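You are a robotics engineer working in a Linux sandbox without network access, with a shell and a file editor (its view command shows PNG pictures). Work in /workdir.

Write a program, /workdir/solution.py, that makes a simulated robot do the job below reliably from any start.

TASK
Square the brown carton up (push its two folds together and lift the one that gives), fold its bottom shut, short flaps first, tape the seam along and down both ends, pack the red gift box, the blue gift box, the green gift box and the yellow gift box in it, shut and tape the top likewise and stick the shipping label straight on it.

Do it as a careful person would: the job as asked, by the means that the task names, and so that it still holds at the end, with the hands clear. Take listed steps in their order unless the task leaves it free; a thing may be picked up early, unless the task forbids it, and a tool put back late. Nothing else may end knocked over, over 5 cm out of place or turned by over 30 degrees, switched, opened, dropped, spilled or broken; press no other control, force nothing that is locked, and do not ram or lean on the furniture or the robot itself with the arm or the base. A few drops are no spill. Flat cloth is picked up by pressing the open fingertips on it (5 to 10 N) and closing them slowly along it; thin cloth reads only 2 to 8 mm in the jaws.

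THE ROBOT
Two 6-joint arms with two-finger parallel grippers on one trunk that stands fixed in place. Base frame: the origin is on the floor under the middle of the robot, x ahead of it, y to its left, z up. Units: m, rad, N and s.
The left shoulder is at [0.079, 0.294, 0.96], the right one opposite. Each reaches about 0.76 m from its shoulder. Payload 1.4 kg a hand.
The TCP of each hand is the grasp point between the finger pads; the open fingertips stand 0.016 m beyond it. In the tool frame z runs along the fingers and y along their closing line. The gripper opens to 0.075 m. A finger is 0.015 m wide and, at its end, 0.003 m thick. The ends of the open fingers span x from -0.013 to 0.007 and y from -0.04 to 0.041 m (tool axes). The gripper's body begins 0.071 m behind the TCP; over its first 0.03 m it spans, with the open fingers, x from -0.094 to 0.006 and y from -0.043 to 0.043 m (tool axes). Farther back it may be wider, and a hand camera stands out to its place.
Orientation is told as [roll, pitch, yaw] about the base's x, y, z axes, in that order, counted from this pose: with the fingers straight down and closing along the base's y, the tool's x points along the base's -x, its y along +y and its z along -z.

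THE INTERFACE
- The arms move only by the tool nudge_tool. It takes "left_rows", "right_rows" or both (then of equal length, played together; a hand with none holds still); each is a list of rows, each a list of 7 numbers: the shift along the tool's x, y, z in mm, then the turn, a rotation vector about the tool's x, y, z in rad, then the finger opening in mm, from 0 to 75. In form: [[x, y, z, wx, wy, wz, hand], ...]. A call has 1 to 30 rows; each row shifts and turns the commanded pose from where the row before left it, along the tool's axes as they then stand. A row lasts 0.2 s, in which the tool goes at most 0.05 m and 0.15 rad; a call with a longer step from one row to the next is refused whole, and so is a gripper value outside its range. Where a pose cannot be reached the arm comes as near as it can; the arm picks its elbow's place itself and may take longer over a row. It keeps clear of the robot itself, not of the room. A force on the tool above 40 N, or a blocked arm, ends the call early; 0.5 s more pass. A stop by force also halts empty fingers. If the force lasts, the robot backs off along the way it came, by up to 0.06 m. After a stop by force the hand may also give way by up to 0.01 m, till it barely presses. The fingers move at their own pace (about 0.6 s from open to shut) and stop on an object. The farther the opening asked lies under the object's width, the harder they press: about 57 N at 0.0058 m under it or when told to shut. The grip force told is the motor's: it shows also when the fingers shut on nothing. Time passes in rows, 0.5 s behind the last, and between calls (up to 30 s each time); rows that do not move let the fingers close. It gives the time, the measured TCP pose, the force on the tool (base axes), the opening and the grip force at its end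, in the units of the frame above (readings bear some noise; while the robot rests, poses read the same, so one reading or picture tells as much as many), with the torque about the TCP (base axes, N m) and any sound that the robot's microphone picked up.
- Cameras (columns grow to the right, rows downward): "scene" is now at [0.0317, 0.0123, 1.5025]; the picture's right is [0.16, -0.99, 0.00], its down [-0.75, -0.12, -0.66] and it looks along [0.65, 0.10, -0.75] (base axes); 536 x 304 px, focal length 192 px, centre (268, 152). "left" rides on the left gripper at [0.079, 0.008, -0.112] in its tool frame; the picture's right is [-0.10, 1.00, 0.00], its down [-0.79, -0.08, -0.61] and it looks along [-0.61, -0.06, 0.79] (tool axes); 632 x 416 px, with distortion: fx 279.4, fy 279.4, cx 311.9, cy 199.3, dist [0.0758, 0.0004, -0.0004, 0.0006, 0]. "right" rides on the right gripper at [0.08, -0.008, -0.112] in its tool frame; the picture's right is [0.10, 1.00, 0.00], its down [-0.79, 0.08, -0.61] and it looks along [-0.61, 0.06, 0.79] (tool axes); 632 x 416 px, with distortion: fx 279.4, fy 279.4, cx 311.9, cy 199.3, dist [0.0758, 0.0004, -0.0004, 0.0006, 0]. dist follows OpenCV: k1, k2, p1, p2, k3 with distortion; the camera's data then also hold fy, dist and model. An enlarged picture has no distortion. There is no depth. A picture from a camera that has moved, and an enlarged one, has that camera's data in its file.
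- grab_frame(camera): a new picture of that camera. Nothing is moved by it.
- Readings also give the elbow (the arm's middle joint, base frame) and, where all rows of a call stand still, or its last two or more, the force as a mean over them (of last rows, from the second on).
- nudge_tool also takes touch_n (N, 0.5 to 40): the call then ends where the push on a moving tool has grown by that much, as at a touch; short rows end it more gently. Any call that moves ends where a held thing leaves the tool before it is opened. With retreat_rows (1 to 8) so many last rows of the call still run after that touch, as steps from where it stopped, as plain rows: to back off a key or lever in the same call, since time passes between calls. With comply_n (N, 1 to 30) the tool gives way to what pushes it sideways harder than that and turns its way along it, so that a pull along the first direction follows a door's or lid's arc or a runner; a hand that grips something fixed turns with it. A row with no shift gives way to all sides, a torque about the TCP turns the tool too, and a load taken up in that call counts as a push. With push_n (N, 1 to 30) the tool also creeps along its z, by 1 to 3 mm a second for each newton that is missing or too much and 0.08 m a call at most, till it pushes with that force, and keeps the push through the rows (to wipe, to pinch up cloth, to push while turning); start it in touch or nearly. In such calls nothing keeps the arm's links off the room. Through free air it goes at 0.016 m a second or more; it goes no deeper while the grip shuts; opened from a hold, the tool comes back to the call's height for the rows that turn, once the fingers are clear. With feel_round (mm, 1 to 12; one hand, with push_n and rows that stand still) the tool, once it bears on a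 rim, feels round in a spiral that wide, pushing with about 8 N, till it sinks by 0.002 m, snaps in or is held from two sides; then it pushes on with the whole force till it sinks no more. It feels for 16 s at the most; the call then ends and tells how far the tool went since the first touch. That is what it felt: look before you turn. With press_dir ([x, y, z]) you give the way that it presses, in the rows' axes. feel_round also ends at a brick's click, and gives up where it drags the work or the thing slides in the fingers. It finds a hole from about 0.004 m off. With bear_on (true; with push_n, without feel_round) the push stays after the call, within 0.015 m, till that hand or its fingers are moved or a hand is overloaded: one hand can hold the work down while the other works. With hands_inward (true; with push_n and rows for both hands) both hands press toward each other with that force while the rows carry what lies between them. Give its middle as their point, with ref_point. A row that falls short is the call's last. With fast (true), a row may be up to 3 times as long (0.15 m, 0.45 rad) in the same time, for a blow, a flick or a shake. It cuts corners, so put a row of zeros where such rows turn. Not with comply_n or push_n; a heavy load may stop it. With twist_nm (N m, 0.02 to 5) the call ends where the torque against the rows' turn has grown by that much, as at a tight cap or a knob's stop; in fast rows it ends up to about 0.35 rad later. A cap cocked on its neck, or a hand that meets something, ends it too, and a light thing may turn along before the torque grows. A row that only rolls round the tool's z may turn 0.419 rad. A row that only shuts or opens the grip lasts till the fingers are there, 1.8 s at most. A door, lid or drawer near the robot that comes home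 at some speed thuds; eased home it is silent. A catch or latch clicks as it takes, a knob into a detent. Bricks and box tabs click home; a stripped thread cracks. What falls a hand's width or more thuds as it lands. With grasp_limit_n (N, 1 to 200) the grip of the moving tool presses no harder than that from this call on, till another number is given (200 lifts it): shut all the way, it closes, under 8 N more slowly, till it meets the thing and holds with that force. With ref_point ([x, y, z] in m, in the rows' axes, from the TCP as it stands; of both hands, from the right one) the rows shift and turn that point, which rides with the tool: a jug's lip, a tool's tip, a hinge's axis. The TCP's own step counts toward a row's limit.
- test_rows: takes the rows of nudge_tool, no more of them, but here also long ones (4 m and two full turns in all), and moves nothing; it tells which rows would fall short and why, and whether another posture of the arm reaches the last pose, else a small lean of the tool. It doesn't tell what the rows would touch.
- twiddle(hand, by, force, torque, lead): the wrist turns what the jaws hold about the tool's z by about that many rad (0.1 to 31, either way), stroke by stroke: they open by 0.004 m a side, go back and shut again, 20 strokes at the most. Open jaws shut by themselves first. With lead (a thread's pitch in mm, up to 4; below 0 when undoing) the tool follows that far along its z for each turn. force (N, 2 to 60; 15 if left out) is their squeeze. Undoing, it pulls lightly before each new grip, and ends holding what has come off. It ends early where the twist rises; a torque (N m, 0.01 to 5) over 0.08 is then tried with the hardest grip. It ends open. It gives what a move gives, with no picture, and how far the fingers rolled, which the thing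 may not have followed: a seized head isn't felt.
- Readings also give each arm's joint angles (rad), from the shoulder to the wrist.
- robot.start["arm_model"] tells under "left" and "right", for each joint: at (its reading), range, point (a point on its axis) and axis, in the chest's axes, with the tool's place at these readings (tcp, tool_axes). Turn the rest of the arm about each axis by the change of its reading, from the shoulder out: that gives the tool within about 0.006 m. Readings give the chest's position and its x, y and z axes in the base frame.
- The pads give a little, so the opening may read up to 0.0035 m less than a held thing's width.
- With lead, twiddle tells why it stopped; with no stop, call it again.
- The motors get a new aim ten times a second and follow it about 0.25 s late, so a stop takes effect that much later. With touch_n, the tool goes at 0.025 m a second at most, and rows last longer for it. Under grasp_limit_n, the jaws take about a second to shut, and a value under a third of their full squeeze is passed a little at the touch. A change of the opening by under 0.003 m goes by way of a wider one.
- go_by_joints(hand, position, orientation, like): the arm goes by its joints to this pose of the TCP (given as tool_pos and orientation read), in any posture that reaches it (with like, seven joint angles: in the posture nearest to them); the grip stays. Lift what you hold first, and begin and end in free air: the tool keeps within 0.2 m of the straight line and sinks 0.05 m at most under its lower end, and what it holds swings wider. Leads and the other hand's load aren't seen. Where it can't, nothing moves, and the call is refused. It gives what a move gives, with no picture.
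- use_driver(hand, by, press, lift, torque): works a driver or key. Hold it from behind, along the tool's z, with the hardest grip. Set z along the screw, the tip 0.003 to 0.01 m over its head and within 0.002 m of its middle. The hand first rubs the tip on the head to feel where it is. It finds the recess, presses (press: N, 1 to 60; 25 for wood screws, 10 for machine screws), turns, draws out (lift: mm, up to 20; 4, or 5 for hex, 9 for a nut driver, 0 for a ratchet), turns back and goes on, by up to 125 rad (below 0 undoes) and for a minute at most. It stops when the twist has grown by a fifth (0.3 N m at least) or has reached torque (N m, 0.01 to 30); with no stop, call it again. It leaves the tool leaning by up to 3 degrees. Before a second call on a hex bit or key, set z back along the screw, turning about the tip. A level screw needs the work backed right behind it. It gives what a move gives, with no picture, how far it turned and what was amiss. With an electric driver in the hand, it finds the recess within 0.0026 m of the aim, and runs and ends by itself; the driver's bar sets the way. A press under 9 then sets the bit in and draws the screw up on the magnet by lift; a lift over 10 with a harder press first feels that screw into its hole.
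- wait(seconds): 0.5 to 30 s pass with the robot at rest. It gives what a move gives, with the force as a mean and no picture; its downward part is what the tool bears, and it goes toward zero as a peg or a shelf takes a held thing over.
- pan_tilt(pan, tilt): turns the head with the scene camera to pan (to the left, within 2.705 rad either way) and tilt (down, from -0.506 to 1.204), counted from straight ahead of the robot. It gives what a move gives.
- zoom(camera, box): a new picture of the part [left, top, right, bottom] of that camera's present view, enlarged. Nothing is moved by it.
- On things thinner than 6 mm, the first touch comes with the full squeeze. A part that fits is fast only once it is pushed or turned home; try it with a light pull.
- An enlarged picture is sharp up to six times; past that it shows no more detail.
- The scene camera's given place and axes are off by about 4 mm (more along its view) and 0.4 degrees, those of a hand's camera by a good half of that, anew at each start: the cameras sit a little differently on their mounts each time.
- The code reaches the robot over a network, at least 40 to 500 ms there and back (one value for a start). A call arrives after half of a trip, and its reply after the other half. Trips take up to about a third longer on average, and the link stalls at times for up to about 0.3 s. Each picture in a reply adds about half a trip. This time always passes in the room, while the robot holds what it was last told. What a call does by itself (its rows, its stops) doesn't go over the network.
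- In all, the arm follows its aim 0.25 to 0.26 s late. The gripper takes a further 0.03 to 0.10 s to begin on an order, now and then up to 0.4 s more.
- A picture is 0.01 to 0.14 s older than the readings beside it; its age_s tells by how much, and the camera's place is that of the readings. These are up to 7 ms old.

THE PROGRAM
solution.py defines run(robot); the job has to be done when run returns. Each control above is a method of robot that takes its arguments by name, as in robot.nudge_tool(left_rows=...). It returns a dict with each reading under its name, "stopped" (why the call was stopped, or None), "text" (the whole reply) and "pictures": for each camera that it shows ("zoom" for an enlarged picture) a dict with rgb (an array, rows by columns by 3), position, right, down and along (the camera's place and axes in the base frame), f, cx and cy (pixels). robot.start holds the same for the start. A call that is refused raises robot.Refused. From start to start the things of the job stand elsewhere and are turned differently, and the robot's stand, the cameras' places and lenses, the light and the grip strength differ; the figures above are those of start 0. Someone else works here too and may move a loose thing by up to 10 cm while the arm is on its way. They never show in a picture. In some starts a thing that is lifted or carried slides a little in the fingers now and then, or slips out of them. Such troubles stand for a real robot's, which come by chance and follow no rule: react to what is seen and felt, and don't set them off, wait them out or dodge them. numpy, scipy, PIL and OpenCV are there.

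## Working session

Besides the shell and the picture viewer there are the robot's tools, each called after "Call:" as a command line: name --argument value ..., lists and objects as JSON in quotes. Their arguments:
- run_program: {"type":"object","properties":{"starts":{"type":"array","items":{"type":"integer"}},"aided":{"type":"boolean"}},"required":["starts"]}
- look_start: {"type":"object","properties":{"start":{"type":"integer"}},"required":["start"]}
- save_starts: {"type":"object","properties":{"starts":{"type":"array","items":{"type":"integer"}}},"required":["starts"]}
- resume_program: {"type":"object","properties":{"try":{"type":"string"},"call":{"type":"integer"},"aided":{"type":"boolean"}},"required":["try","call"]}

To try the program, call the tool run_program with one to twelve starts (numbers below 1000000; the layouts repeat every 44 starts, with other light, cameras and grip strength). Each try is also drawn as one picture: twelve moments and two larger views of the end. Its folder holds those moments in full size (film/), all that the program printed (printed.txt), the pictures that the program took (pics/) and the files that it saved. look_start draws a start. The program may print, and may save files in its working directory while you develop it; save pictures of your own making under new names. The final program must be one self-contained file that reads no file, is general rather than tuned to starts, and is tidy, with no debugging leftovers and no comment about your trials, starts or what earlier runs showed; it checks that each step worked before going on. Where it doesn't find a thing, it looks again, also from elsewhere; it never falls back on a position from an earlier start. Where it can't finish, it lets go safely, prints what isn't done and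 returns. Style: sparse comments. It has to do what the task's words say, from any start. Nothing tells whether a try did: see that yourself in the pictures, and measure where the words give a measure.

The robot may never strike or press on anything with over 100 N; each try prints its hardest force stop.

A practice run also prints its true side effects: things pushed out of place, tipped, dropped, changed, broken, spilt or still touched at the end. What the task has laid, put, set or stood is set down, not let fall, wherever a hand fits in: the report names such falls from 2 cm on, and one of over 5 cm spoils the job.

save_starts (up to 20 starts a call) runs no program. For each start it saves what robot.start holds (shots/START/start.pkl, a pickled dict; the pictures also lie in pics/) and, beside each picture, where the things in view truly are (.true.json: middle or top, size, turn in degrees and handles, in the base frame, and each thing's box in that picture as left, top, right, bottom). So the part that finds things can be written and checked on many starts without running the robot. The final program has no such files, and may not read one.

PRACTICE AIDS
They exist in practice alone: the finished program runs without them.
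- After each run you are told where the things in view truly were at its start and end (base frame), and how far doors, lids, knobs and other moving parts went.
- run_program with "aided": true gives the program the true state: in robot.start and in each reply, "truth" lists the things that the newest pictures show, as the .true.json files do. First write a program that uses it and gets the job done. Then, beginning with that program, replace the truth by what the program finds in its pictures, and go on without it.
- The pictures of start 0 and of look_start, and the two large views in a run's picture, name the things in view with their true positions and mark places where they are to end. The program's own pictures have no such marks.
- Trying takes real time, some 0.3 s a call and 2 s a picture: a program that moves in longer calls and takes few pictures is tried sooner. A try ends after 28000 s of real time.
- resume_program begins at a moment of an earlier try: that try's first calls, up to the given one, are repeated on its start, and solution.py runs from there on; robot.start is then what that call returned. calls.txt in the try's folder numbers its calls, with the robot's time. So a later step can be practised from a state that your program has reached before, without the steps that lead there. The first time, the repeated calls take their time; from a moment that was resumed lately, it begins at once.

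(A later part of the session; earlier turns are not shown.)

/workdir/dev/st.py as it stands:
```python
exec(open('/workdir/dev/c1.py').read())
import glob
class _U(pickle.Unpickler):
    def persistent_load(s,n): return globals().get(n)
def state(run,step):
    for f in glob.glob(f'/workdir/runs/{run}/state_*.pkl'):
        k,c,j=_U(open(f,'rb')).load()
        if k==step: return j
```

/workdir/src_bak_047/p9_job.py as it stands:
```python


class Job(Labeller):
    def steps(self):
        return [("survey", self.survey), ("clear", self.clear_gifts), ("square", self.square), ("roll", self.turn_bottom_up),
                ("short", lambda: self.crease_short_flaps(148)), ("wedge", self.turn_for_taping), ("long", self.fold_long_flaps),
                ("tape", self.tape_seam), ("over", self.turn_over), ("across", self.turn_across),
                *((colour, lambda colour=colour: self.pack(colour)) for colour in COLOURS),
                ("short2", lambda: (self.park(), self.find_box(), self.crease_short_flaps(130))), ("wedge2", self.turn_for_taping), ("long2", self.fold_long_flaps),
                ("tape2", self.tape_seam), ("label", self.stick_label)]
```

```bash
cd /workdir; cat src/p9_job.py src/p7_fold.py; cat dev/debug.py dev/x7.py
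```

```text
# ---------------------------------------------------------------- the job

class Job(Labeller):
    def steps(self):
        def closing(end, bend):
            return [(f"fold the {end}'s short flaps", lambda: self.crease_short_flaps(bend)),
                    (f"turn the {end}'s seam toward the robot", self.turn_along),
                    (f"fold the {end}'s long flaps", self.fold_long_flaps),
                    (f"tape the {end}", self.tape_seam),
                    (f"put the tape gun back after the {end}", self.put_gun_back)]

        return [("find the things", self.survey), ("make room", self.clear_gifts), ("square the carton", self.square),
                ("stand it bottom up", self.turn_bottom_up), *closing("bottom", 148),
                ("turn the carton over", self.turn_over), ("turn it across", self.turn_across),
                *((f"pack the {colour} gift box", lambda colour=colour: self.pack(colour)) for colour in COLOURS),
                *closing("top", 130), ("lay the label on", self.lay_label), ("press the label down", self.press_label)]

    def withdraw(self):
        """Sets down what the hands hold, other than the label, and takes them out of the way."""
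        if self.holds_gun():
            self.lift_gun_off()
        free = [s for s, busy in zip(SIDE, (self.holds_gift(), self.holds_gun() or self.label_out)) if not busy]
        for s in free:
            arm = self.arms[s]
            arm.bear()
            arm.goal = arm.at
            self.move(**{s: arm.goal}, jaw=np.clip(arm.width + 15, 15, 75), rest=2, grasp_limit_n=200)
        low = [s for s in free if self.arms[s].goal[2, 3] < TABLE + 0.28]
        if low:
            self.move(**{s: self.arms[s].eased(shifted(self.arms[s].goal @ pose(-0.03 * Z), 0.03 * Z)) for s in low}, speed=0.05)
        if free:
            self.park(*free)
        if self.holds_gift():
            self.hop(self.travel_height(), left=raised(self.picked_at, CARRY), speed=0.12)
            self.left.bear()
            self.put(self.picked_at, 75)
        if self.holds_gun():
            self.put_gun_back()
        self.park(*SIDE)

    def attempt(self, name, step, tries=4):
        for again in range(tries):
            try:
                if again:
                    self.withdraw()
                    if self.box is not None:
                        self.find_box()
                step()
                return True
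            except (Trouble, self.robot.Refused) as trouble:
                print(f"Could not {name}: {trouble}.")
        return False


def run(robot):
    job = Job(robot)
    steps = job.steps()
    while steps and job.attempt(*steps[0]):
        steps.pop(0)
    if steps:
        job.attempt("let go", job.withdraw, 1)
        print("Not done:", "; ".join(name for name, _ in steps))
    else:
        print("The carton is packed, taped and labelled.")


# ---------------------------------------------------------------- folding

LYING, BOTTOM_UP, UPRIGHT = TABLE + vec(0.0785, 0.121, 0.0475)
LONG_FLAP = {"left": 1, "right": 3}
EDGE_HOLD = {"left": -0.03, "right": 0.082}
FLAP_PITCH = {"left": -4, "right": -22}


class Folder(Packer):
    def bring_flat(self):
        for slack in np.linspace(0.9, 1.9, 9):
            self.park()
            flat = self.find_flat()
            if within(flat, self.place, 0.012 * slack, 4 * slack):
                return
            shift, twist = (self.place - flat)[:2, 3], np.clip(-yaw_of(flat), -45, 45)

            def hand(side, s, up=0.0):
                frame = level(*(flat[:2, 3] + s * shift), TABLE + 0.011 + up, twist * (s ** 1.5 - 0.5))
                spot = apply(frame, 0.095 * SIDE[side] * Y)
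                return self.arms[side].eased(resting(spot, rot(X, -20 * SIDE[side]) @ rot(Y, np.interp(spot[0], (0.33, 0.55), (0, -35))) @ DOWN))

            self.hop(TABLE + 0.15, **both(lambda side: hand(side, 0, 0.025)), jaw=0)
            self.move(**both(lambda side: hand(side, 0)), speed=0.04, push=both(lambda side: -2 * Z))
            shares = np.linspace(0, 1, 3 + int(norm(shift) / 0.03 + abs(twist) / 15))[1:]
            self.rub(3, **both(lambda side: [shifted(hand(side, s), self.arms[side].miss * [1, 1, 0]) for s in shares]), speed=0.04)
            self.move(**both(lambda side: hand(side, 1, 0.03)), speed=0.06)
            self.flat = slid(flat, (*shift, twist))
        raise Trouble("the flat carton does not slide to the work place")

    def raise_fold(self, force):
        """The left hand stands against one fold; the right pushes the other toward it and lifts it."""
        F, R = self.flat, self.flat[:3, :3]
        stop = lambda y, z: F @ tip([0, y, z], rot(X, -35) @ DOWN)
        lifter = lambda y, z: F @ tip([0, y, z], rot(X, 30) @ DOWN)
        felt = lambda: [apply(inv(F), arm.end) for arm in (self.left, self.right)]

        def lift(angles, speed):
            pushes = np.interp(angles, (7, 20, 40, 60, 80), (force, 0.74 * force, 9, 4, 0))
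            self.move(left=self.left.goal, right=[lifter(fold + 0.148 * (1 - cos(a)), 0.001 + 0.135 * sin(a)) for a in angles], speed=speed,
                      push={"left": [R @ vec(0, -0.7 * f * cos(a), -12) for f, a in zip(pushes, angles)],
                            "right": [R @ rot(X, -a) @ vec(0, f, 1.5) for f, a in zip(pushes, angles)]})
            return norm(self.right.miss) < 0.035

        self.hop(TABLE + 0.15, left=stop(0.203, 0.025), right=lifter(-0.207, 0.025), jaw={"left": 0, "right": 11}, exact=True)
        self.move(left=stop(0.203, 0), right=lifter(-0.207, 0.002), speed=0.03, push=both(lambda side: -2 * Z), rest=1)
        (_, _, left_z), (_, _, right_z) = felt()
        self.move(left=[stop(0.2, left_z + 0.003), stop(0.186, left_z + 0.002)], right=[lifter(y, right_z) for y in (-0.203, -0.194)],
                  speed=0.02, push={"left": [0 * Y, R @ -Y], "right": [0 * Y, R @ Y]}, rest=1)
        self.move(left=stop(felt()[0][1], left_z), push={"left": R @ vec(0, -2, -12)})
        self.move(left=self.left.goal, right=[lifter(-0.194, right_z)] * 5, rest=2,
                  push={"left": R @ vec(0, -4, -12), "right": [R @ vec(0, f, -1) for f in range(3, 8)]})
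        fold = felt()[1][1]
        self.move(left=self.left.goal, right=[lifter(fold, right_z)] * 6,
                  push={"left": [R @ vec(0, -0.7 * f, -12) for f in np.linspace(9, force, 6)], "right": [R @ vec(0, f, -1) for f in np.linspace(9, force, 6)]})
        return norm(self.right.miss) < 0.025 and lift((7, 12, 20), 0.025) and lift((30, 40, 50, 60), 0.04) and lift((70, 80, 90), 0.05)

    def overbend(self):
        """Leans the walls over the other way, so that they spring back to square."""
        F, pivot = self.flat, vec(0, -0.037, 0.003)
        wall = lambda a, off=0.003: F @ tip(pivot + rot(X, -a) @ vec(0, -0.135, -off), rot(X, 30) @ DOWN)
        top = lambda a, up=0.0: F @ tip(pivot + vec(0, 0.06, 0.004 + up) + rot(X, -a) @ vec(0, -0.147, 0), rot(X, -35) @ DOWN)
        way_round = ((0.2, 0.025), (0.215, 0.06), (0.28, 0.11), (0.28, 0.19))
        self.move(left=[self.left.eased(F @ tip([0, y, z], rot(X, -35) @ DOWN), 0.03) for y, z in way_round])
        self.move(left=top(118, 0.045), right=[wall(a) for a in (100, 110, 116)])
        self.move(left=[top(118), top(125)], speed=0.04)
        self.move(right=F @ tip([0, -0.14, 0.14], rot(X, 30) @ DOWN))
        self.move(left=[top(135), top(142)], speed=0.04, rest=20)
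        self.move(left=[top(a) for a in (135, 125, 115, 105)] + [top(105, 0.04)], speed=0.06)

    def square(self):
        for force in (21, 24, 26, 19, 26):
            self.bring_flat()
            self.clear_gifts()
            if self.raise_fold(force):
                self.overbend()
                self.box = self.flat @ pose([0, 0.07, LYING - TABLE], axes(-X, Y))
                self.park()
                self.find_box()
                return
            self.move(**both(lambda side: shifted(self.arms[side].goal, vec(0, 0.01 * SIDE[side], 0.05))), speed=0.06)
        raise Trouble("the carton does not open")

    def roll(self, axis, yaw, leftmost=0.04):
        """Holds the carton by two walls, tips it forward by a quarter turn and sets it down with this axis at the given yaw."""
        B = self.box
        across = B[:3, axis] * np.sign(B[1, axis])
        start = level(*B[:3, 3], deg(np.arctan2(across[1], across[0])) - 90)
        corners = apply(inv(start), np.concatenate(self.carton()))
        end = level(self.place[0, 3], min(self.place[1, 3] + 0.05, leftmost), 0, yaw - 90)

        def frame(angle, up):
            T = blend(start, end, angle / 90) @ pose(R=rot(Y, angle))
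            return shifted(T, (TABLE + up - apply(T, corners)[:, 2].min()) * Z)

        def hand(side, style, angle, up=0.0, out=0.003):
            (lean, swing), s = style, SIDE[side]
            d = rot(Y, -swing - max(0, angle - sweep)) @ -Z
            return frame(angle, up) @ tip(s * (HALF[axis] + BOARD + out) * Y, axes(sin(lean) * d - cos(lean) * s * Y, d))

        def hands(angles, **where):
            return both(lambda s: [hand(s, styles[s][1], a, **where) for a in angles])

        def carry(angles, up, force, **options):
            self.move(**hands(angles, up=up), push=both(lambda s: [-force * SIDE[s] * frame(a, 0)[:3, 1] for a in angles]), **options)

        def ease(side, style):
            poses = [hand(side, style, a) for a in (30, 60, sweep)] + [hand(side, style, a, out=o) for a in (0, 90) for o in (0, 0.03)]
            free = room(np.concatenate([hand_balls(side, T, 55) for T in poses[3:]]), self.things())
            return min(0.2, self.arms[side].margin(*poses), 12 * free) - (style[0] - 35) / 400, style

        # Where the wrists cannot turn all the way, the carton turns the rest between the fingertips as it is set down.
        for sweep in (90, 84, 78, 72, 66):
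            styles = both(lambda s: max(ease(s, style) for style in itertools.product((35, 42, 50, 58), range(30, 76, 5))))
            if min(styles.values())[0] > 0.05:
                break
        clear = lambda angle, up: both(lambda s: [self.arms[s].eased(T, 0.06) for u in up for T in hands([angle], up=u, out=0.04)[s]])
        self.swing(**clear(0, (0.09, 0) if self.left.goal[2, 3] > 1 else (0,)), jaw=55)
        self.move(**hands([0]), speed=0.04)
        carry([0], 0, 12, rest=2)
        carry(np.linspace(0, sweep, 10), 0.018, 12, speed=0.08, spin=22)
        carry([sweep], 0, 8, speed=0.03)
        carry([90], -0.004, 4, speed=0.03, rest=2)
        self.move(**hands([90]), rest=1)
        self.move(**clear(90, (0,)), speed=0.05)
        self.box = frame(90, 0) @ inv(start) @ B
        self.box[:3, :3] = end[:3, :3] @ np.round(end[:3, :3].T @ self.box[:3, :3])
        self.find_box()

    def turn_bottom_up(self):
        self.roll(0, 90)

    def turn_over(self):
        self.roll(1, 95)
        self.roll(1, 105, 0.08)
        self.box, self.upper, self.lower = self.box @ pose(R=rot(Y, 180)), OPEN, SHUT
        self.park()
        self.find_box()

    def turn_box(self, goal):
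        """Turns and slides the carton by a long flap. As that yields sideways, it is drawn along itself where possible."""
        for slack in (1, 1.5, 2, 2):
            start = self.box
            if within(start, goal, 0.012 * slack, 4 * slack):
                return
            hinge = pose([0, HALF[1] + BOARD / 2, HINGE[1]], rot(X, self.upper[LONG_FLAP["left"]]))
            hold, above = (hinge @ tip([0, 0, FLAP + up], rot(Y, -38) @ DOWN) for up in (-0.024, 0.03))
            ways = np.array([start[:3, 0], goal[:3, 0]])
            first, last = ways * np.linalg.lstsq(ways.T, (goal - start)[:3, 3:], rcond=0.3)[0]
            path = [blend(shifted(start, first), shifted(goal, -last), s) for s in np.linspace(0, 1, 9)] + [goal]
            self.hop((start @ above)[2, 3], right=start @ above, jaw=45, exact=True)
            self.confirm_box()
            self.move(right=start @ hold, speed=0.05, exact=True)
            self.grip("right", 0)
            self.move(right=[T @ hold for T in path], speed=0.06, spin=20, exact=True)
            self.box = goal
            self.grip("right", 45)
            self.move(right=goal @ above)
            self.park()
            self.find_box()

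    def turn_across(self):
        self.turn_box(level(np.clip(self.front + 0.06, 0.38, 0.41), 0.055, self.box[2, 3], 90))

    def turn_along(self):
        self.turn_box(level(0.4, -0.01, BOTTOM_UP, 17) if self.box[2, 3] > LYING else level(0.41, 0, UPRIGHT, 21))

    def crease_short_flaps(self, most):
        self.park()
        self.find_box()
        B = slid(self.box, (0, 0, -90))

        def hands(angles, off=0.006):
            return both(lambda s: [self.arms[s].eased(B @ tip(
                vec(0, SIDE[s] * 0.1118, HINGE[0]) + rot(X, SIDE[s] * a) @ vec(0, SIDE[s] * off, 0.055),
                axes(rot(X, -SIDE[s] * np.interp(a, (0, 60, 135), (50, 40, 20))) @ -Z, SIDE[s] * Y)), 0.03) for a in angles])

        self.swing(**hands([0], 0.06), jaw=0)
        self.confirm_box()
        self.move(**hands([0], 0.02), speed=0.08)
        self.move(**hands([0, 15, 30, 45]), speed=0.04)
        self.move(**hands(np.linspace(60, most, 7)), speed=0.05, rest=40)
        self.move(**hands([125, 100, 75, 55]), speed=0.08)
        self.move(**both(lambda s: self.arms[s].eased(shifted(self.arms[s].goal, vec(0, 0.08 * SIDE[s], 0.06)))))
        self.upper = np.maximum(self.upper, (78, -90, 78, -90))
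        self.park()
        self.find_box()

    def on_flap(self, side, inward, up, tilt=45, along=0.0):
        s = SIDE[side]
        return self.arms[side].eased(self.box @ tip([along, s * (0.0767 - inward), HINGE[1] + up], rot(X, -s * tilt) @ rot(Y, FLAP_PITCH[side]) @ DOWN))

    def beside_flap(self, side):
        return self.on_flap(side, -0.04, 0.1, 60, EDGE_HOLD[side])

    def on_edge(self, side, angle, up=0.0):
        return self.on_flap(side, FLAP * sin(angle) + 0.014, FLAP * cos(angle) + up, 60, EDGE_HOLD[side])

    def fold_long_flap(self, side, end, rest=0):
        """Leads a long flap over by pressing on its edge, which also keeps the carton from sliding."""
        def push(angle):
            down = min(9.0, 4 / max(sin(angle), 0.01))
            return self.box[:3, :3] @ vec(0, -SIDE[side] * (4 - down * sin(angle)) / cos(angle), -down)

        arm, start = self.arms[side], self.upper[LONG_FLAP[side]]
        if not arm.push.any():
            self.move(**{side: self.on_edge(side, start, 0.018)})
            self.move(**{side: self.on_edge(side, start)}, speed=0.03, push={side: push(start) * Z})
        angles = np.linspace(start, end, 2 + int(abs(end - start) / 10))[1:]
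        self.move(**{side: [self.on_edge(side, a) for a in angles]}, speed=0.03, push={side: [push(a) for a in angles]}, rest=rest)
        if not -0.02 < arm.miss[2] < 0.017:
            raise Trouble("a long flap does not fold")
        self.bend(side, end)

    def bend(self, side, angle):
        self.upper = np.where(np.arange(4) == LONG_FLAP[side], angle, self.upper)

    def crease_long_flap(self, side):
        self.fold_long_flap(side, 87, rest=20)
        self.move(**{side: [self.on_edge(side, 65), self.on_edge(side, 45, 0.015)]}, speed=0.08)
        self.bend(side, 48)

    def start_long_flap(self):
        """The left fingers lie across both short flaps and keep them down until the right long flap is over them."""
        R = rot(Z, np.clip(23 - yaw_of(self.box), 0, 10)) @ rot(Y, -38) @ rot(Z, 180) @ DOWN
        bar = lambda y, up: self.box @ tip([0.056, y, HINGE[0] - 0.012 + up], R)
        self.swing(left=bar(0.02, 0.115), right=self.beside_flap("right"), jaw=0, exact=True)
        self.confirm_box()
        self.move(left=[bar(0.02, 0.035), bar(0.032, 0)], speed=0.04, exact=True)
        self.fold_long_flap("right", 42)
        self.move(left=[bar(0.026, 0.035), bar(0.026, 0.115)], speed=0.06)
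        self.swing(left=[self.on_flap("left", -0.04, 0.11, 10), self.beside_flap("left")])

    def straddle(self, up):
        return self.left.eased(self.box @ resting([-0.005, 0, HINGE[1] + 0.002 + up], rot(Z, -45) @ rot(Y, -50) @ DOWN))

    def hold_shut(self):
        """Presses both long flaps down with the open left fingers, which stay there."""
        self.swing(left=self.straddle(0.07), jaw=75)
        self.move(left=self.straddle(0), speed=0.04, push={"left": -10 * Z}, rest=2)

    def shut_again(self):
        """Long flaps that no tape holds yet spring up when they are let go."""
        view = self.eyes.zoom(np.concatenate(self.carton()), 0.08)
        self.upper = max(SHUT, SPRUNG, key=lambda upper: fit_on_table(view, {"card": carton_parts(upper, self.lower)}, self.box, (30, 16, 8, 4))[1])
        self.find_box()
        if self.upper.min() < 90:
            self.fold_long_flaps()
        else:
            self.hold_shut()

    def fold_long_flaps(self):
        if self.upper[LONG_FLAP["right"]] < 35:
            self.start_long_flap()
        else:
            self.swing(**both(self.beside_flap), jaw=0)
        self.crease_long_flap("right")
        self.move(right=self.on_flap("right", 0.04, 0.06, along=0.055), speed=0.08)
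        self.move(right=[self.on_flap("right", *at, along=0.055) for at in ((0.037, 0.03), (0.043, 0.005))], speed=0.04, push={"right": [-2 * Z, -7 * Z]})
        self.upper = np.maximum(self.upper, (90, -90, 90, 90))
        self.find_box(hands_free=False)
        self.crease_long_flap("left")
        self.hold_shut()
        self.swing(right=[self.on_flap("right", 0, 0.06), self.on_flap("right", -0.1, 0.06)])
        self.upper = SHUT
        self.park("right")
        if not self.find_box(hands_free=False) or abs(self.left.miss[2]) > 0.012:
            raise Trouble("the flaps do not lie flat")


# ================================================================ development only
import pickle, os, inspect, copy, time as _time
np.set_printoptions(precision=4, suppress=True, linewidth=170)
def note(*a):
    with open('notes.txt', 'a') as f: print(*a, file=f)
def dump(name, o):
    with open(name, 'ab') as f: pickle.dump(o, f)
def fm(v, k=1000): return '(' + ' '.join(f'{x * k:.0f}' for x in v) + ')'
def caller():
    skip = {'hop', 'open_slowly', 'rub', 'carry', 'lift', 'send', 'move', 'swing', 'settle', 'grip', 'caller', 'call', '_send', '_view', 'look', 'zoom', 'view', '<lambda>', '<dictcomp>', 'both'}
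    f = inspect.currentframe()
    while f.f_code.co_name in skip: f = f.f_back
    return f'{f.f_code.co_name}:{f.f_lineno}'
def true_box(truth):
    T = {t['name'].replace('brown carton', '').strip(): t for t in truth}
    W = dict(left=vec(-.1118, 0, 0), right=vec(.1118, 0, 0), front=vec(0, .0767, 0), back=vec(0, -.0767, 0))
    P, Q = [], []
    for n, w in W.items():
        k = '' if n == 'front' else n + ' wall'
        if k in T: P.append(w); Q.append(T[k]['centre'])
        for e, s in (('top', 1), ('bottom', -1)):
            if f'{n} {e} flap' in T: P.append(w + s * Z * (.042 if w[0] else .0455)); Q.append(T[f'{n} {e} flap']['pivot'])
    if len(P) < 3: return None
    P, Q = np.array(P), np.array(Q)
    if np.linalg.svd(P - P.mean(0))[1][1] < .01: return None
    R = Rotation.align_vectors(Q - Q.mean(0), P - P.mean(0))[0].as_matrix()
    return pose(Q.mean(0) - R @ P.mean(0), R)
def brief(truth):
    B = true_box(truth); T = {t['name'].replace('brown carton ', ''): t for t in truth}
    o = '' if B is None else f'B{fm(B[:3, 3])} y{wrap(yaw_of(B) - 30, 180) + 30 if abs(B[2, 0]) < .7 else wrap(deg(np.arctan2(B[1, 2], B[0, 2])), 180):.0f} t{deg(np.arccos(np.clip(B[2, 2], -1, 1))):.0f}'
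    w = [T[k]['now'] for k in ('left wall', 'right wall') if k in T]
    if w: o += f' w{w[0]:.0f}'
    for e in ('bottom', 'top'):
        a = [T.get(f'{n} {e} flap') for n in ('left', 'right', 'front', 'back')]
        if any(t and abs(t['now']) > 2 for t in a): o += f' {e[0]}[' + ' '.join(f"{t['now']:.0f}" if t else '-' for t in a) + ']'
    return o
class Spy:
    def __init__(s, robot):
        s._r = robot; s.start = robot.start; s.Refused = robot.Refused; s.last = robot.start; s.calls = 0; s.time = robot.start.get('time', 0)
    def __getattr__(s, n):
        def call(**k):
            r = getattr(s._r, n)(**k); s.calls += 1; s.last = r; s.time = r.get('time', s.time)
            for l in r['text'].split('\n') if n in ('nudge_tool', 'wait') else ():
                if l and not l.startswith(('time', 'left_', 'right_', 'chest', 'head', 'left joints allow', 'right joints allow', 'stops so far', 'heard')): note('   >', l[:200])
            return r
        return call
    truth = property(lambda s: {t['name']: t for t in s.last.get('truth', [])})
SPY = None
def spy(robot):
    global SPY
    SPY = Spy(robot); return SPY
class _P(pickle.Pickler):
    def persistent_id(s, o):
        if o is SPY: return 'SPY'
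        if isinstance(o, type) and globals().get(o.__name__) is o and o.__name__ != 'Rotation': return o.__name__
class _U(pickle.Unpickler):
    def persistent_load(s, n): return globals()[n]
def save_state(job, k):
    r = SPY.wait(seconds=0.5)
    with open(f"state_{r['time']:.2f}_{r['left_tool_pos'][0]:.3f}.pkl", 'wb') as f: _P(f).dump((k, SPY.calls, job))
def load_state(start):
    import glob
    f = sorted(glob.glob(f"/workdir/runs/*/state_*.pkl"), key=lambda f: (round(abs(float(f[:-4].split('_')[-2]) - start['time']) + 50 * abs(float(f[:-4].split('_')[-1]) - start['left_tool_pos'][0]), 2), -os.path.getmtime(f)))[0]
    k, SPY.calls, job = _U(open(f, 'rb')).load(); note('resumed', f, start['time'])
    return k, job
def run(robot, upto=99):
    robot = spy(robot)
    first, job = load_state(robot.start) if robot.start['time'] > 1 else (0, Job(robot))
    first = FIRST or first
    for k, (name, step) in list(enumerate(job.steps()))[first:UPTO]:
        if k > first: save_state(job, k)
        note(f'== {k} {name} @{SPY.calls} {SPY.time:.0f}s')
        def noted():
            try: step()
            except Exception as e:
                import traceback
                note('FAILED', name, repr(e), ' '.join(f'{f.name}:{f.lineno}' for f in traceback.extract_tb(e.__traceback__)[1:])); job.eyes.zoom(vec(.43, 0, .8), .25); raise
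        if not job.attempt(name, noted, TRIES): job.attempt("let go", job.withdraw, 1); print('GAVE UP at', k); return
    if UPTO > first: save_state(job, min(UPTO, len(job.steps())))
    note(f'== end @{SPY.calls} {SPY.time:.0f}s'); after(job)
TRIES = 3
UPTO, FIRST = 99, 0
def after(job): pass
def _patch():
    send, view = Body.send, Eyes.view
    def _send(self, rows, **o):
        ok = send(self, rows, **o); out = []
        for s in rows:
            a = self.arms[s]
            out.append(f"{s[0]}{fm(a.end)} e{fm(a.end - apply(a.goal, a.push_at))} F{fm(a.force, 1)} w{a.width:.0f}")
        t = SPY.last.get('truth', []); c = caller()
        if self.right.weight > 3 and 'right' in rows and ('roller' in c or c.startswith(('inch', 'press_t'))):
            G = inv(self.seam()) @ self.right.at @ inv(self.hold); g, s = true_gun(t), true_seam(t)
            out = [f"{fm(apply(G, ROLLER))} p{deg(np.arctan2(-G[2, 0], -G[0, 0])):.0f} d{fm(self.drag, 10)} T" + (fm(apply(inv(s) @ g, ROLLER)) if g is not None and s is not None else '')]
        if c.startswith('stow') and (B := true_box(t)) is not None:
            F = level(*B[:2, 3], .763, wrap(yaw_of(B) + 90, 180) - 90)
            out += [k['name'][0] + fm(apply(inv(F), k['centre'])) + f"t{k['tilt']}" for k in t if k['name'].endswith('gift box') and not k['name'].startswith('goal') and norm((k['centre'] - B[:3, 3])[:2]) < .13]
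        h = [l[7:] for l in SPY.last['text'].split('\n') if l.startswith('heard')]
        note(f' #{SPY.calls} {c}', ' '.join(out), brief(t), *h)
        dump('moves.pkl', dict(call=SPY.calls, time=SPY.time, by=caller(), arms={s: dict(a.__dict__) for s, a in self.arms.items()}, truth=SPY.last.get('truth', []), rows=rows))
        return ok
    def _view(self, picture, camera):
        v = view(self, picture, camera)
        dump('views.pkl', dict(call=SPY.calls, by=caller(), camera=camera, picture=picture, white=self.white[camera], T=v.T, hidden=np.packbits(v.hidden), arms={s: dict(a.__dict__) for s, a in self.body.arms.items()}, truth=SPY.last.get('truth', [])))
        return v
    Body.send, Eyes.view = _send, _view
_patch()
def after(job): job.eyes.look('left')
_fb=Bench.find_box
def fb(s,*a,**k):
    ok=_fb(s,*a,**k); T=true_box(SPY.last.get('truth',[]))
    note('   box',ok,fm(s.box[:3,3]),f'{yaw_of(s.box):.0f} c{s.corner:.0f}',fm(s.upper,1) if ok else '','|',brief(SPY.last.get('truth',[]))); return ok
Bench.find_box=fb
_f=Bench.find
def ff(s,name,*a,**k):
    T=_f(s,name,*a,**k)
    if isinstance(T,np.ndarray): note('   found',name,fm(T[:3,3]),f'{yaw_of(T):.0f}')
    return T
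Bench.find=ff
def true_gun(truth):
    g={t['name']:t for t in truth}.get('red tape gun')
    if g:
        c=np.array(g['centre']); z=vec(sin(g['yaw'])*sin(g['tilt']),-cos(g['yaw'])*sin(g['tilt']),cos(g['tilt']))
        d=c-g['handles'][0]; up=deg(np.arcsin(d[2]/norm(d)))-10.8*sin(g['tilt']); x=vec(cos(g['yaw'])*cos(up),sin(g['yaw'])*cos(up),sin(up))
        side=unit(np.cross(x,Z)); k=np.clip(cos(g['tilt'])/cos(up),-1,1)
        return pose(c,axes(side*np.sqrt(1-k*k)+np.cross(side,x)*k,x))
def true_seam(truth):
    B=true_box(truth)
    return None if B is None else level(*B[:2,3],B[2,3]+.04725,wrap(yaw_of(B)-30,180)+210)
_sg=Taper.see_gun
def sg(s):
    _sg(s); s.eyes.look('right'); note('   hold',fm(apply(s.hold,FINGERTIP)),f'{deg(np.arctan2(s.hold[0,2],-s.hold[2,2])):.0f}')
Taper.see_gun=sg
_pl=Labeller.press_label
def pl(job):
    try: _pl(job)
    finally:
        job.eyes.look(); l=SPY.truth.get('shipping label'); S=true_seam(SPY.last.get('truth',[]))
        if l and S is not None: note('  ## label',fm(apply(inv(S),l['centre'])),'yaw',round(wrap(l['yaw']+90-yaw_of(S),180)),l['tilt'],l['foot_top_z'])
Labeller.press_label=pl
_take = Arm.take
def _take2(s, r): _take(s, r); s.force = np.array(r[s.side + "_wrist_force"])
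Arm.take = _take2
def after(job): pass
```

```bash
cd /workdir; ls runs | tail -8; cat dev/n.sh dev/t1.py; python3 dev/t1.py 052
```

```text
051_start4
051_start5
051_start7
051_start8
052_start13
052_start16
052_start17
052_start4
# n.sh from-pattern [to-pattern] [run]
cd /workdir; R=$(ls -d runs/${3:-*}* | tail -1); sed -n "/${1:-.}/,/${2:-NEVER}/p" $R/notes.txt | grep -v "${X:-NEVER}" | sed 's/ t\[[-0-9 ]*\]\($\| [a-z]\)/&/; s/t180 //; s/run_roller/run/; s/fly_roller/fly/' | cut -c1-${W:-170}
# tails: believed/true height of the roller at each small step
import re,sys,glob
for d in sorted(glob.glob(f'/workdir/runs/{sys.argv[1]}_start{sys.argv[2] if len(sys.argv)>2 else "*"}'),key=lambda d:int(d.split('start')[1])):
    o=[]; prev=''
    for l in open(d+'/notes.txt'):
        m=re.search(r'#\d+ (\w+):\d+ \(([-\d ]+)\) p(\d+)',l)
        if not m: continue
        b=m[2].split(); t=re.search(r'T\(([-\d ]+)\)',l); t=t[1].split() if t else '???'
        s=f"{b[2]}/{t[2]}"+'S'*l.count('snap')+'*'*l.count('rip')
        if m[1]=='fly_roller':
            if any('[' in x for x in o): print(d.split('start')[1].ljust(2),*o)
            o=[f'fly{b[0]} '+s]
        elif m[1]=='press_tail': o.append(f'[{b[0]}/{t[0]} {s}]')
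        elif m[1]=='run_roller': o.append(f'p{m[3]}:{s}')
        else: o.append(s if '*' in s or 'S' in s else t[2])
4  fly-141 -19/-23 [-118/-123 -25/-29*] -29 -30 -33 -36 -39 -39/-42* -42 -33/-36* -24 -9/-13*
4  fly139 -19/-20 -20 -19 [127/127 -10/-13*] -12 -13 -13 -14 -18 -21 -26 -27 -28 -30 -30 -35/-38* p42:-32/-37 p46:-32/-36 p50:-32/-35S
4  fly-138 -24/-29 [-121/-127 -25/-29*] -30 -31 -35 -37 -39 -39/-42* -42 -36/-38* -31 -22 -9/-12*
4  fly139 -17/-17 [124/127 -15/-18*] -18 -21/-23* -26 -30 -35 -38 -37/-41* p44:-38/-41 p46:-36/-39S*
13 fly-142 -15/-17 -24 [-128/-125 -26/-25*] -27 -28 -33 -34 -34 -34 -34 -35 -36 -39 -39 -42 -42 -44 -46 -46 -45/-44* -44 -44 -38/-38* -33 -26 -18/-18*
13 fly141 -17/-23 [124/127 -17/-27*] -26 -26 -25 -30 -34 -37 -38 -30/-40* p42:-28/-37 p46:-28/-36S
13 fly-135 -24/-23 [-128/-124 -25/-23*] -23 -23 -26 -27 -30 -30 -30 -31 -31 -31 -32 -34 -34 -36 -36 -36 -37 -38 -40 -40 -40 -41 -41 -42 -43 -43 -43 -38 -37 -35 -34 -31 -25 -20 -14/-13*
13 fly140 -22/-25 -25 -17 [123/126 -10/-18*] -18 -18 -16/-23* -27 -33 -37 -40 -35/-45* p46:-38/-46S
16 fly-140 -18/-28 -28 -45 -34 [-118/-125 -22/-32] -23/-32* -32 -32 -32 -31 -32 -35 -36 -40 -41 -44 -44 -45 -48 -48 -48 -49 -50 -45/-52S -53 -54 -54 -54 -49 -29/-38* -37 -29 -27 1/-8* -13 -18
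16 fly-139 -19/-19 [-120/-124 -23/-24*] -26 -27 -30 -32 -33 -36 -38 -39 -41/-42* -42 -43 -34/-34* -32 -16/-16* -14
17 fly-141 -22/-21 [-125/-124 -22/-20*] -20 -21 -27 -28 -29 -29 -32 -36 -38 -40 -40 -40 -40 -41 -41 -42 -42 -43 -43 -43 -45 -45 -45 -45 -49/-45* -45 -45 -45 -33/-29* -27 -22 -15/-13*
17 fly135 -18/-17 [116/125 -12/-11] -17/-19* -23 -25 -24 -24 -25 -27 -32 -36 -39 -39/-42* p42:-40/-41 p46:-42/-42 p50:-42/-42S
17 fly-144 -8/-8 -13 -22 [-125/-125 -40/-39*] -40 -40 -40 -40 -40 -40 -40 -40 -40 -40 -41 -41 -41 -41 -41 -41 -41 -41 -44 -44 -44 -47 -47 -47 -45 -45 -44 -41 -41 -39 -38/-37* -32 -24 -18/-18*
17 fly138 -21/-17 -19 -11 [80/86 23/25]
17 fly-138 -25/-26 [-125/-124 -23/-22*] -24 -28 -30 -30 -31 -33 -34 -35 -37 -39 -39 -39 -39 -39 -39 -39 -39 -39 -40 -40 -40 -48 -49 -48 -46 -43 -43 -35/-33* -33 -30 -25 -20
17 fly138 -21/-18 -19 -10 [118/127 -7/-7*] -9 -13 -19 -24/-25* -29 -34 -37 -39/-41* p43:-39/-40 p47:-38/-38S
```

```bash
cd /workdir; X="inch:" W=200 bash dev/n.sh "== 7" "NEVER" 052_start16 | head -90
```

```text
== 7 tape the bottom @241 486s
   found tape gun (490 -262 769) 25
 #243 take_gun:1440 r(465 -297 832) e(3 -2 3) F(1 -0 1) w60 B(406 -9 861) y18 w88 b[90 90 88 90] t[- - 2 0]
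 #245 take_gun:1448 r(464 -296 793) e(-3 -3 -1) F(0 -0 -0) w60 B(406 -9 861) y18 w88 b[90 90 88 90] t[- - 2 0]
 #246 take_gun:1449 r(462 -296 747) e(-5 -4 -2) F(-2 -0 0) w60 B(406 -9 861) y18 w88 b[90 90 88 90] t[- - 2 0]
 #247 take_gun:1450 r(466 -295 749) e(-1 -3 0) F(-1 -1 -1) w60 B(406 -9 861) y18 w88 b[90 90 88 90] t[- - 2 0]
 #248 take_gun:1450 r(468 -295 750) e(1 -2 1) F(1 1 -0) w60 B(406 -9 861) y18 w88 b[90 90 88 90] t[- - 2 0]
 #249 take_gun:1451 r(467 -295 750) e(0 -2 1) F(1 0 -0) w22 B(406 -9 861) y18 w88 b[90 90 88 90] t[- - 2 0]
 #250 take_gun:1455 r(646 -245 868) e(1 -0 -1) F(0 0 -7) w22 B(406 -9 861) y18 w88 b[90 90 88 90] t[- - 2 0]
 #251 tape_seam:1632 r(571 -372 998) e(2 -6 -2) F(0 1 -6) w22 B(406 -9 861) y18 w88 b[90 90 88 90] t[- - 2 0]
 #252 tape_seam:1634 r(552 30 950) e(3 -4 -7) F(-4 -0 -7) w22 B(406 -9 861) y18 w88 b[90 90 89 90]
   hold (-38 -18 -15) 39
 #255 fly:1548 (-140 4 -18) p68 d(0 0) T(-142 5 -28) B(407 -9 861) y18 w88 b[90 90 89 90]
 #259 bear_down:1551 l(408 -16 916) e(5 -0 -1) F(-1 1 12) w75 B(407 -9 861) y18 w88 b[90 90 88 90]
 #260 press_tail:1572 (-118 2 -22) p70 d(0 0) T(-125 4 -32) B(406 -9 861) y18 w88 b[90 90 88 90]
 #292 bear_down:1551 l(409 -14 915) e(6 1 -1) F(-0 0 10) w75 B(361 -31 861) y21 w92 b[90 90 88 90]
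 #293 fly:1548 (-116 3 22) p68 d(0 0) T(-168 7 11) B(361 -31 861) y21 w92 b[90 90 88 90]
   hold (-41 -18 -14) 39
 #296 fly:1548 (-92 7 24) p65 d(0 0) T(-104 10 19) B(361 -31 861) y21 w92 b[90 90 88 90]
 #297 run:1534 (-88 7 15) p64 d(0 0) T(-100 10 11) B(361 -31 861) y22 w92 b[90 90 90 90] rip
 #298 run:1534 (-95 8 15) p60 d(-1 -2) T(-109 12 12) B(361 -31 861) y22 w92 b[90 90 90 90]
   > left hand out of reach, approached as far as the arm can: row 1 (row 1: the arm would meet the other arm; short by 0.005 m and 0.017 rad)
 #299 tape_top:1604 l(404 -20 914) e(0 0 0) F(-1 3 8) w75 B(361 -31 861) y22 w92 b[90 90 90 90]
 #300 tape_top:1604 l(329 -1 917) e(-16 12 -29) F(4 -4 3) w75 B(348 -16 861) y16 w92 b[90 90 90 90] t[- - 6 -]
 #301 tape_top:1605 l(352 147 924) e(-25 26 -31) F(-3 1 -1) w40 B(346 1 861) y8 w92 b[90 90 90 90] t[0 - 4 -]
   hold (-40 -18 -15) 39
 #304 run:1534 (-65 -4 15) p60 d(8 -5) T(-69 -6 12) B(346 -1 861) y8 w92 b[90 90 90 90] t[0 - 3 -] rip, rip
 #305 run:1534 (-49 -4 15) p56 d(7 -4) T(-54 -6 12) B(346 -1 861) y8 w92 b[90 90 90 90] t[0 - 2 -]
 #306 run:1534 (-32 -2 15) p51 d(6 -3) T(-37 -4 12) B(346 -1 861) y8 w92 b[90 90 90 90] t[0 - 2 -] rip
 #307 run:1534 (-15 0 15) p51 d(6 -2) T(-20 -0 11) B(346 -1 861) y8 w92 b[90 90 90 90] t[0 - 2 -] rip
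 #308 run:1534 (2 -1 15) p48 d(7 -2) T(-3 -3 12) B(346 -1 861) y8 w92 b[90 90 90 90] t[0 - 2 -] rip
 #309 run:1534 (23 -1 14) p41 d(8 -2) T(18 -4 11) B(346 -1 861) y8 w92 b[90 90 90 90] t[0 - 2 -] rip
 #310 run:1534 (41 -1 15) p41 d(7 -1) T(36 -3 11) B(346 -1 861) y8 w92 b[90 90 90 90] t[0 - 2 -] rip
 #311 tape_top:1610 l(366 61 892) e(-39 46 -43) F(-4 7 7) w40 B(349 -24 860) y8 w92 b[90 90 90 90] t[- - -11 -]
 #312 tape_top:1611 l(347 76 846) e(-58 60 -69) F(1 4 7) w40 B(346 -28 861) y5 w92 b[90 90 90 90] t[0 - -7 -]
   hold (-44 -18 -17) 35
 #315 run:1534 (69 -7 11) p39 d(6 -1) T(29 -24 12) B(346 -28 861) y5 w92 b[90 90 90 90] t[0 - -8 -]
 #316 run:1534 (76 1 10) p40 d(1 1) T(37 -16 11) B(346 -28 861) y6 w92 b[90 90 90 90] t[0 - -8 -]
 #317 run:1534 (90 3 9) p41 d(0 1) T(51 -13 10) B(346 -28 861) y5 w92 b[90 90 90 90] t[0 - -8 -] rip
 #318 run:1534 (101 4 8) p34 d(1 -0) T(59 -13 12) B(346 -28 861) y5 w92 b[90 90 90 90] t[0 - -8 -] rip
FAILED tape the bottom Trouble('the right hand cannot reach its work') tape_seam:1638 tape_near_end:1616 fly:1548 move:368
 #320 fly:1548 (101 2 88) p37 d(0 0) T(64 -16 84) B(345 -31 861) y3 w92 b[90 90 90 90]
   > stopped in row 4 (left hand): the force on the tool passed its limit at 40 N (the readings are from after the stop); the commanded pose is now the measured one
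 #324 fly:1548 (109 1 87) p33 d(0 0) T(70 -26 84) B(342 -43 861) y2 w92 b[90 90 90 -]
 #325 withdraw:1762 l(340 84 828) e(0 -0 0) F(-0 1 0) w70 B(346 -42 861) y2 w92 b[90 90 90 90]
 #326 withdraw:1765 l(343 94 883) e(-1 -2 -2) F(-0 -0 -2) w70 B(346 -42 861) y2 w92 b[90 90 90 90]
 #327 park:883 l(344 362 1163) e(-2 2 -2) F(1 -0 3) w70 B(347 -42 861) y2 w92 b[90 90 90 90]
 #328 put_gun_back:1472 r(571 -371 993) e(1 -5 -7) F(-3 2 -5) w22 B(347 -42 861) y2 w92 b[90 90 90 90] snap
 #329 put_gun_back:1473 r(631 -247 855) e(-9 1 -14) F(-1 -1 -3) w22 B(347 -43 861) y2 w92 b[90 90 90 90]
 #330 put_gun_back:1475 r(648 -252 799) e(8 -4 15) F(-2 -1 -3) w22 B(348 -43 861) y2 w92 b[90 - - 90]
 #331 put_gun_back:1476 r(656 -249 797) e(16 -1 28) F(-1 0 2) w22 B(348 -43 861) y2 w92 b[90 - - 90]
 #332 put_gun_back:1478 r(476 -299 765) e(18 -2 13) F(-2 -1 1) w22 B(348 -43 861) y2 w92 b[90 - - 90]
 #333 put_gun_back:1479 r(464 -298 759) e(6 -1 7) F(-2 0 1) w60 B(348 -43 861) y2 w92 b[90 - - 90]
 #334 put_gun_back:1480 r(460 -297 831) e(2 -0 -1) F(1 1 -2) w60 B(348 -43 861) y2 w92 b[90 90 - 90]
 #335 park:883 r(345 -360 1163) e(0 0 -2) F(0 1 0) w60 B(347 -42 861) y2 w92 b[90 90 90 90]
   found tape gun (504 -264 769) 24
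   box True (348 -45 861) 1 c92 (90 90 90 90) | B(347 -42 861) y2 w92 b[90 90 90 90]
   box True (347 -45 861) 1 c92 (90 90 90 90) | B(347 -42 861) y2 w92 b[90 90 90 90]
 #340 hold_shut:1381 l(340 -42 978) e(-2 3 -8) F(-1 2 -1) w75 B(347 -42 861) y2 w92 b[90 90 90 90]
 #341 hold_shut:1382 l(338 -48 915) e(-5 -2 -1) F(1 -0 11) w75 B(347 -48 861) y2 w92 b[90 90 90 90] t[- - 1 5]
   found tape gun (504 -264 769) 24
 #343 take_gun:1440 r(479 -298 832) e(4 -1 3) F(2 1 0) w60 B(347 -48 861) y2 w92 b[90 90 90 90]
 #345 take_gun:1448 r(478 -295 793) e(-3 -1 -1) F(-0 -0 0) w60 B(347 -48 861) y2 w92 b[90 90 90 90] t[0 - 1 5]
 #346 take_gun:1449 r(476 -296 747) e(-4 -1 -2) F(-1 -1 -0) w60 B(347 -48 861) y2 w92 b[90 90 90 90] t[0 - 1 5]
 #347 take_gun:1450 r(480 -296 749) e(-1 -1 0) F(-1 -0 0) w60 B(347 -48 861) y2 w92 b[90 90 90 90] t[0 - 1 5]
 #348 take_gun:1451 r(480 -296 749) e(-1 -1 0) F(1 0 1) w22 B(347 -48 861) y2 w92 b[90 90 90 90] t[0 - 1 5]
 #349 take_gun:1455 r(660 -252 865) e(1 -2 -4) F(-0 0 -5) w22 B(347 -48 861) y2 w92 b[90 90 90 90] t[0 - 1 5]
 #350 tape_seam:1632 r(571 -371 998) e(2 -5 -2) F(0 1 -6) w22 B(347 -48 861) y2 w92 b[90 90 90 90] t[0 - 1 5]
 #351 tape_seam:1634 r(498 -45 953) e(1 -3 -3) F(0 -1 -4) w22 B(347 -48 861) y2 w92 b[90 90 90 90] t[0 - 1 5]
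   hold (-40 -18 -25) 23
 #354 fly:1548 (-139 -0 -19) p77 d(0 0) T(-141 6 -19) B(347 -48 861) y2 w92 b[90 90 90 90]
 #355 bear_down:1551 l(340 -48 915) e(-3 -3 -2) F(0 -0 13) w75 B(347 -48 861) y2 w92 b[90 90 90 90]
 #356 press_tail:1572 (-120 1 -23) p78 d(0 0) T(-124 9 -24) B(347 -48 861) y2 w92 b[90 90 90 90] rip
 #372 bear_down:1551 l(340 -49 915) e(-2 -3 -1) F(0 -0 11) w75 B(329 -49 861) y2 w92 b[90 90 90 90]
 #373 fly:1548 (-119 0 27) p71 d(0 0) T(-142 3 28) B(329 -49 861) y2 w92 b[90 90 90 90]
   hold (-38 -18 -26) 23
 #376 fly:1548 (-96 4 27) p63 d(0 0) T(-98 7 25) B(329 -49 861) y2 w92 b[90 90 90 90]
 #377 run:1534 (-89 3 12) p64 d(0 0) T(-92 6 11) B(329 -48 861) y2 w92 b[90 90 90 90] rip
 #378 run:1534 (-92 7 12) p57 d(-3 -1) T(-95 10 11) B(329 -48 861) y2 w92 b[90 90 90 90]
 #379 tape_top:1604 l(308 -32 945) e(2 -1 -1) F(2 -2 -0) w75 B(329 -48 861) y2 w92 b[90 90 90 90]
 #380 tape_top:1605 l(391 88 952) e(0 -1 -3) F(-4 -0 -1) w40 B(329 -48 861) y2 w92 b[90 90 90 90]
   hold (-36 -19 -26) 22
 #383 run:1534 (-75 0 15) p58 d(1 -4) T(-78 0 12) B(329 -48 861) y1 w92 b[90 90 90 90] rip
 #384 run:1534 (-53 -0 15) p56 d(4 -4) T(-55 -2 11) B(329 -48 861) y1 w92 b[90 90 90 90] rip
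 #385 run:1534 (-33 -0 14) p51 d(6 -4) T(-38 -1 12) B(329 -48 861) y1 w92 b[90 90 90 90] rip
 #386 run:1534 (-14 -1 13) p45 d(6 -4) T(-19 -2 12) B(329 -48 861) y1 w92 b[90 90 90 90] rip
 #387 run:1534 (5 -2 13) p48 d(6 -3) T(1 -5 12) B(329 -48 861) y1 w92 b[90 90 90 90] rip
 #388 run:1534 (21 -1 14) p42 d(5 -2) T(17 -3 11) B(329 -48 861) y1 w92 b[90 90 90 90] rip
 #389 run:1534 (41 0 11) p37 d(6 -2) T(36 -2 11) B(329 -48 861) y1 w92 b[90 90 90 90] rip
 #390 tape_top:1610 l(387 -39 931) e(-3 1 -4) F(-3 2 -1) w40 B(329 -48 861) y2 w92 b[90 90 90 90]
```

```bash
cd /workdir; cat dev/k12.py; cat dev/c17.py; cat dev/c19.py; cat dev/c18.py
```

```text
# k12.py run step from to : force on the roller as told by each wrist joint
exec(open('/workdir/dev/st.py').read())
run=sys.argv[1]; j=state(run,int(sys.argv[2])); R=j.seam()[:3,:3]; N={int(l.split()[0][1:]):l for l in open(f'runs/{run}/notes.txt') if l.startswith(' #')}
prev=None; n=0
for m in loadall(f'runs/{run}/moves.pkl'):
    a=Arm.__new__(Arm); a.__dict__.update(m['arms']['right'])
    if m['call']>int(sys.argv[3]) and m['by'].startswith(('inch','press_t')) and a.push.any() and (n:=n+1)<=int(sys.argv[4]):
        d=joints_for('right',a.command)-a.q; g0=a.give(a.q,np.zeros(3)); g1=a.give(a.q,unit(a.push))-g0
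        l=N[m['call']]
        if n==1: print('lever',np.round(g1*STIFFNESS,2))
        if n%2 or 'rip' in l: print(m['call'],'F',np.round(((d-g0)/g1)[[2,3,4]],1),'lead',np.round(a.lead[1:],0).astype(int),'dq',np.round((a.q-prev)*1000).astype(int),l.split('T(')[1].split(')')[0],'u',l.split('(')[1].split()[0],'rip'*('rip' in l))
    prev=a.q
exec(open('/workdir/dev/st.py').read())
from PIL import Image
src=open('/workdir/dev/debug.py').read(); exec(src[src.index('def true_box'):src.index('def brief')])
ims=[]
for a in sys.argv[2:]:
    run,step=f'{sys.argv[1]}_start'+a.split(':')[0],a.split(':')[1]
    c=int([l for l in open(f'runs/{run}/notes.txt') if l.startswith(f'== {step} ')][0].split('@')[1].split()[0])
    r=[r for r in loadall(f'runs/{run}/views.pkl') if r['call']<=c and r['by'].startswith('find_box')][-1]
    v=View(r['picture'],r['white']); v.T=r['T']; B=state(run,22 if step=='end' else int(step)).box
    y,z=np.meshgrid(np.arange(.09,-.09,-.0005),np.arange(.06,-.06,-.0005))
    px=v.project(apply(B,np.stack([0*y-.1135,y,z],-1))); im=np.clip(np.stack([sample(v.rgb[...,k],px) for k in range(3)],-1)*1.5,0,255).astype(np.uint8)
    for k in range(10): cv2.line(im,(0,int(215-20*k)),(25,int(215-20*k)),(255,255,0),1)
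    cv2.putText(im,a,(30,20),0,.6,(255,255,255),2); ims.append(im)
Image.fromarray(stack(ims,4)).save('/tmp/a.png')
# far tail of the bottom strip as seen halfway through the turn-over
exec(open('/workdir/dev/st.py').read())
from PIL import Image
src=open('/workdir/dev/debug.py').read(); exec(src[src.index('def true_box'):src.index('def brief')])
ims=[]
for d in sorted(glob.glob(f'runs/{sys.argv[1]}_start*'),key=lambda d:int(d.split('start')[1])):
    c=[l for l in open(f'{d}/notes.txt') if l.startswith(f'== 9 ')]
    if not c: continue
    c=int(c[0].split('@')[1].split()[0])
    r=[r for r in loadall(f'{d}/views.pkl') if r['call']>c and r['by'].startswith('find_box')][0]
    v=View(r['picture'],r['white']); v.T=r['T']; B=true_box(r['truth'])
    y,z=np.meshgrid(np.arange(.06,-.06,-.0005),np.arange(-.055,.055,.0005))
    px=v.project(apply(B,np.stack([0*y+.1135*np.sign(B[2,0]),y,z],-1))); im=np.clip(np.stack([sample(v.rgb[...,k],px) for k in range(3)],-1),0,255).astype(np.uint8)
    for k in range(5): cv2.line(im,(0,int(15+40*k)),(25,int(15+40*k)),(255,255,0),1)
    cv2.putText(im,d.split('start')[1],(30,200),0,.6,(255,255,255),2); ims.append(im)
Image.fromarray(stack(ims,6)).save('/tmp/a.png')
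# c18.py cols w run:call[:camera] ... : montage of saved views (first view at or after the call)
exec(open('/workdir/dev/lib.py').read())
from PIL import Image
ims=[]; C={}; w=int(sys.argv[2])
for a in sys.argv[3:]:
    run,s,c,*k=a.split(':'); run=f'{run}_start{s}'
    if run not in C: C={run:loadall(f'runs/{run}/views.pkl')}
    r=next(r for r in C[run] if r['call']>=int(c) and (not k or r['camera']==k[0] or r['by'].startswith(k[0])))
    im=cv2.resize(r['picture']['rgb'],(w,int(w*.6)),interpolation=cv2.INTER_AREA); cv2.putText(im,f"s{s} #{r['call']} {r['by']}",(3,14),0,.45,(255,255,0),1); ims.append(im)
Image.fromarray(stack(ims,int(sys.argv[1]))).save('/tmp/a.png')
```

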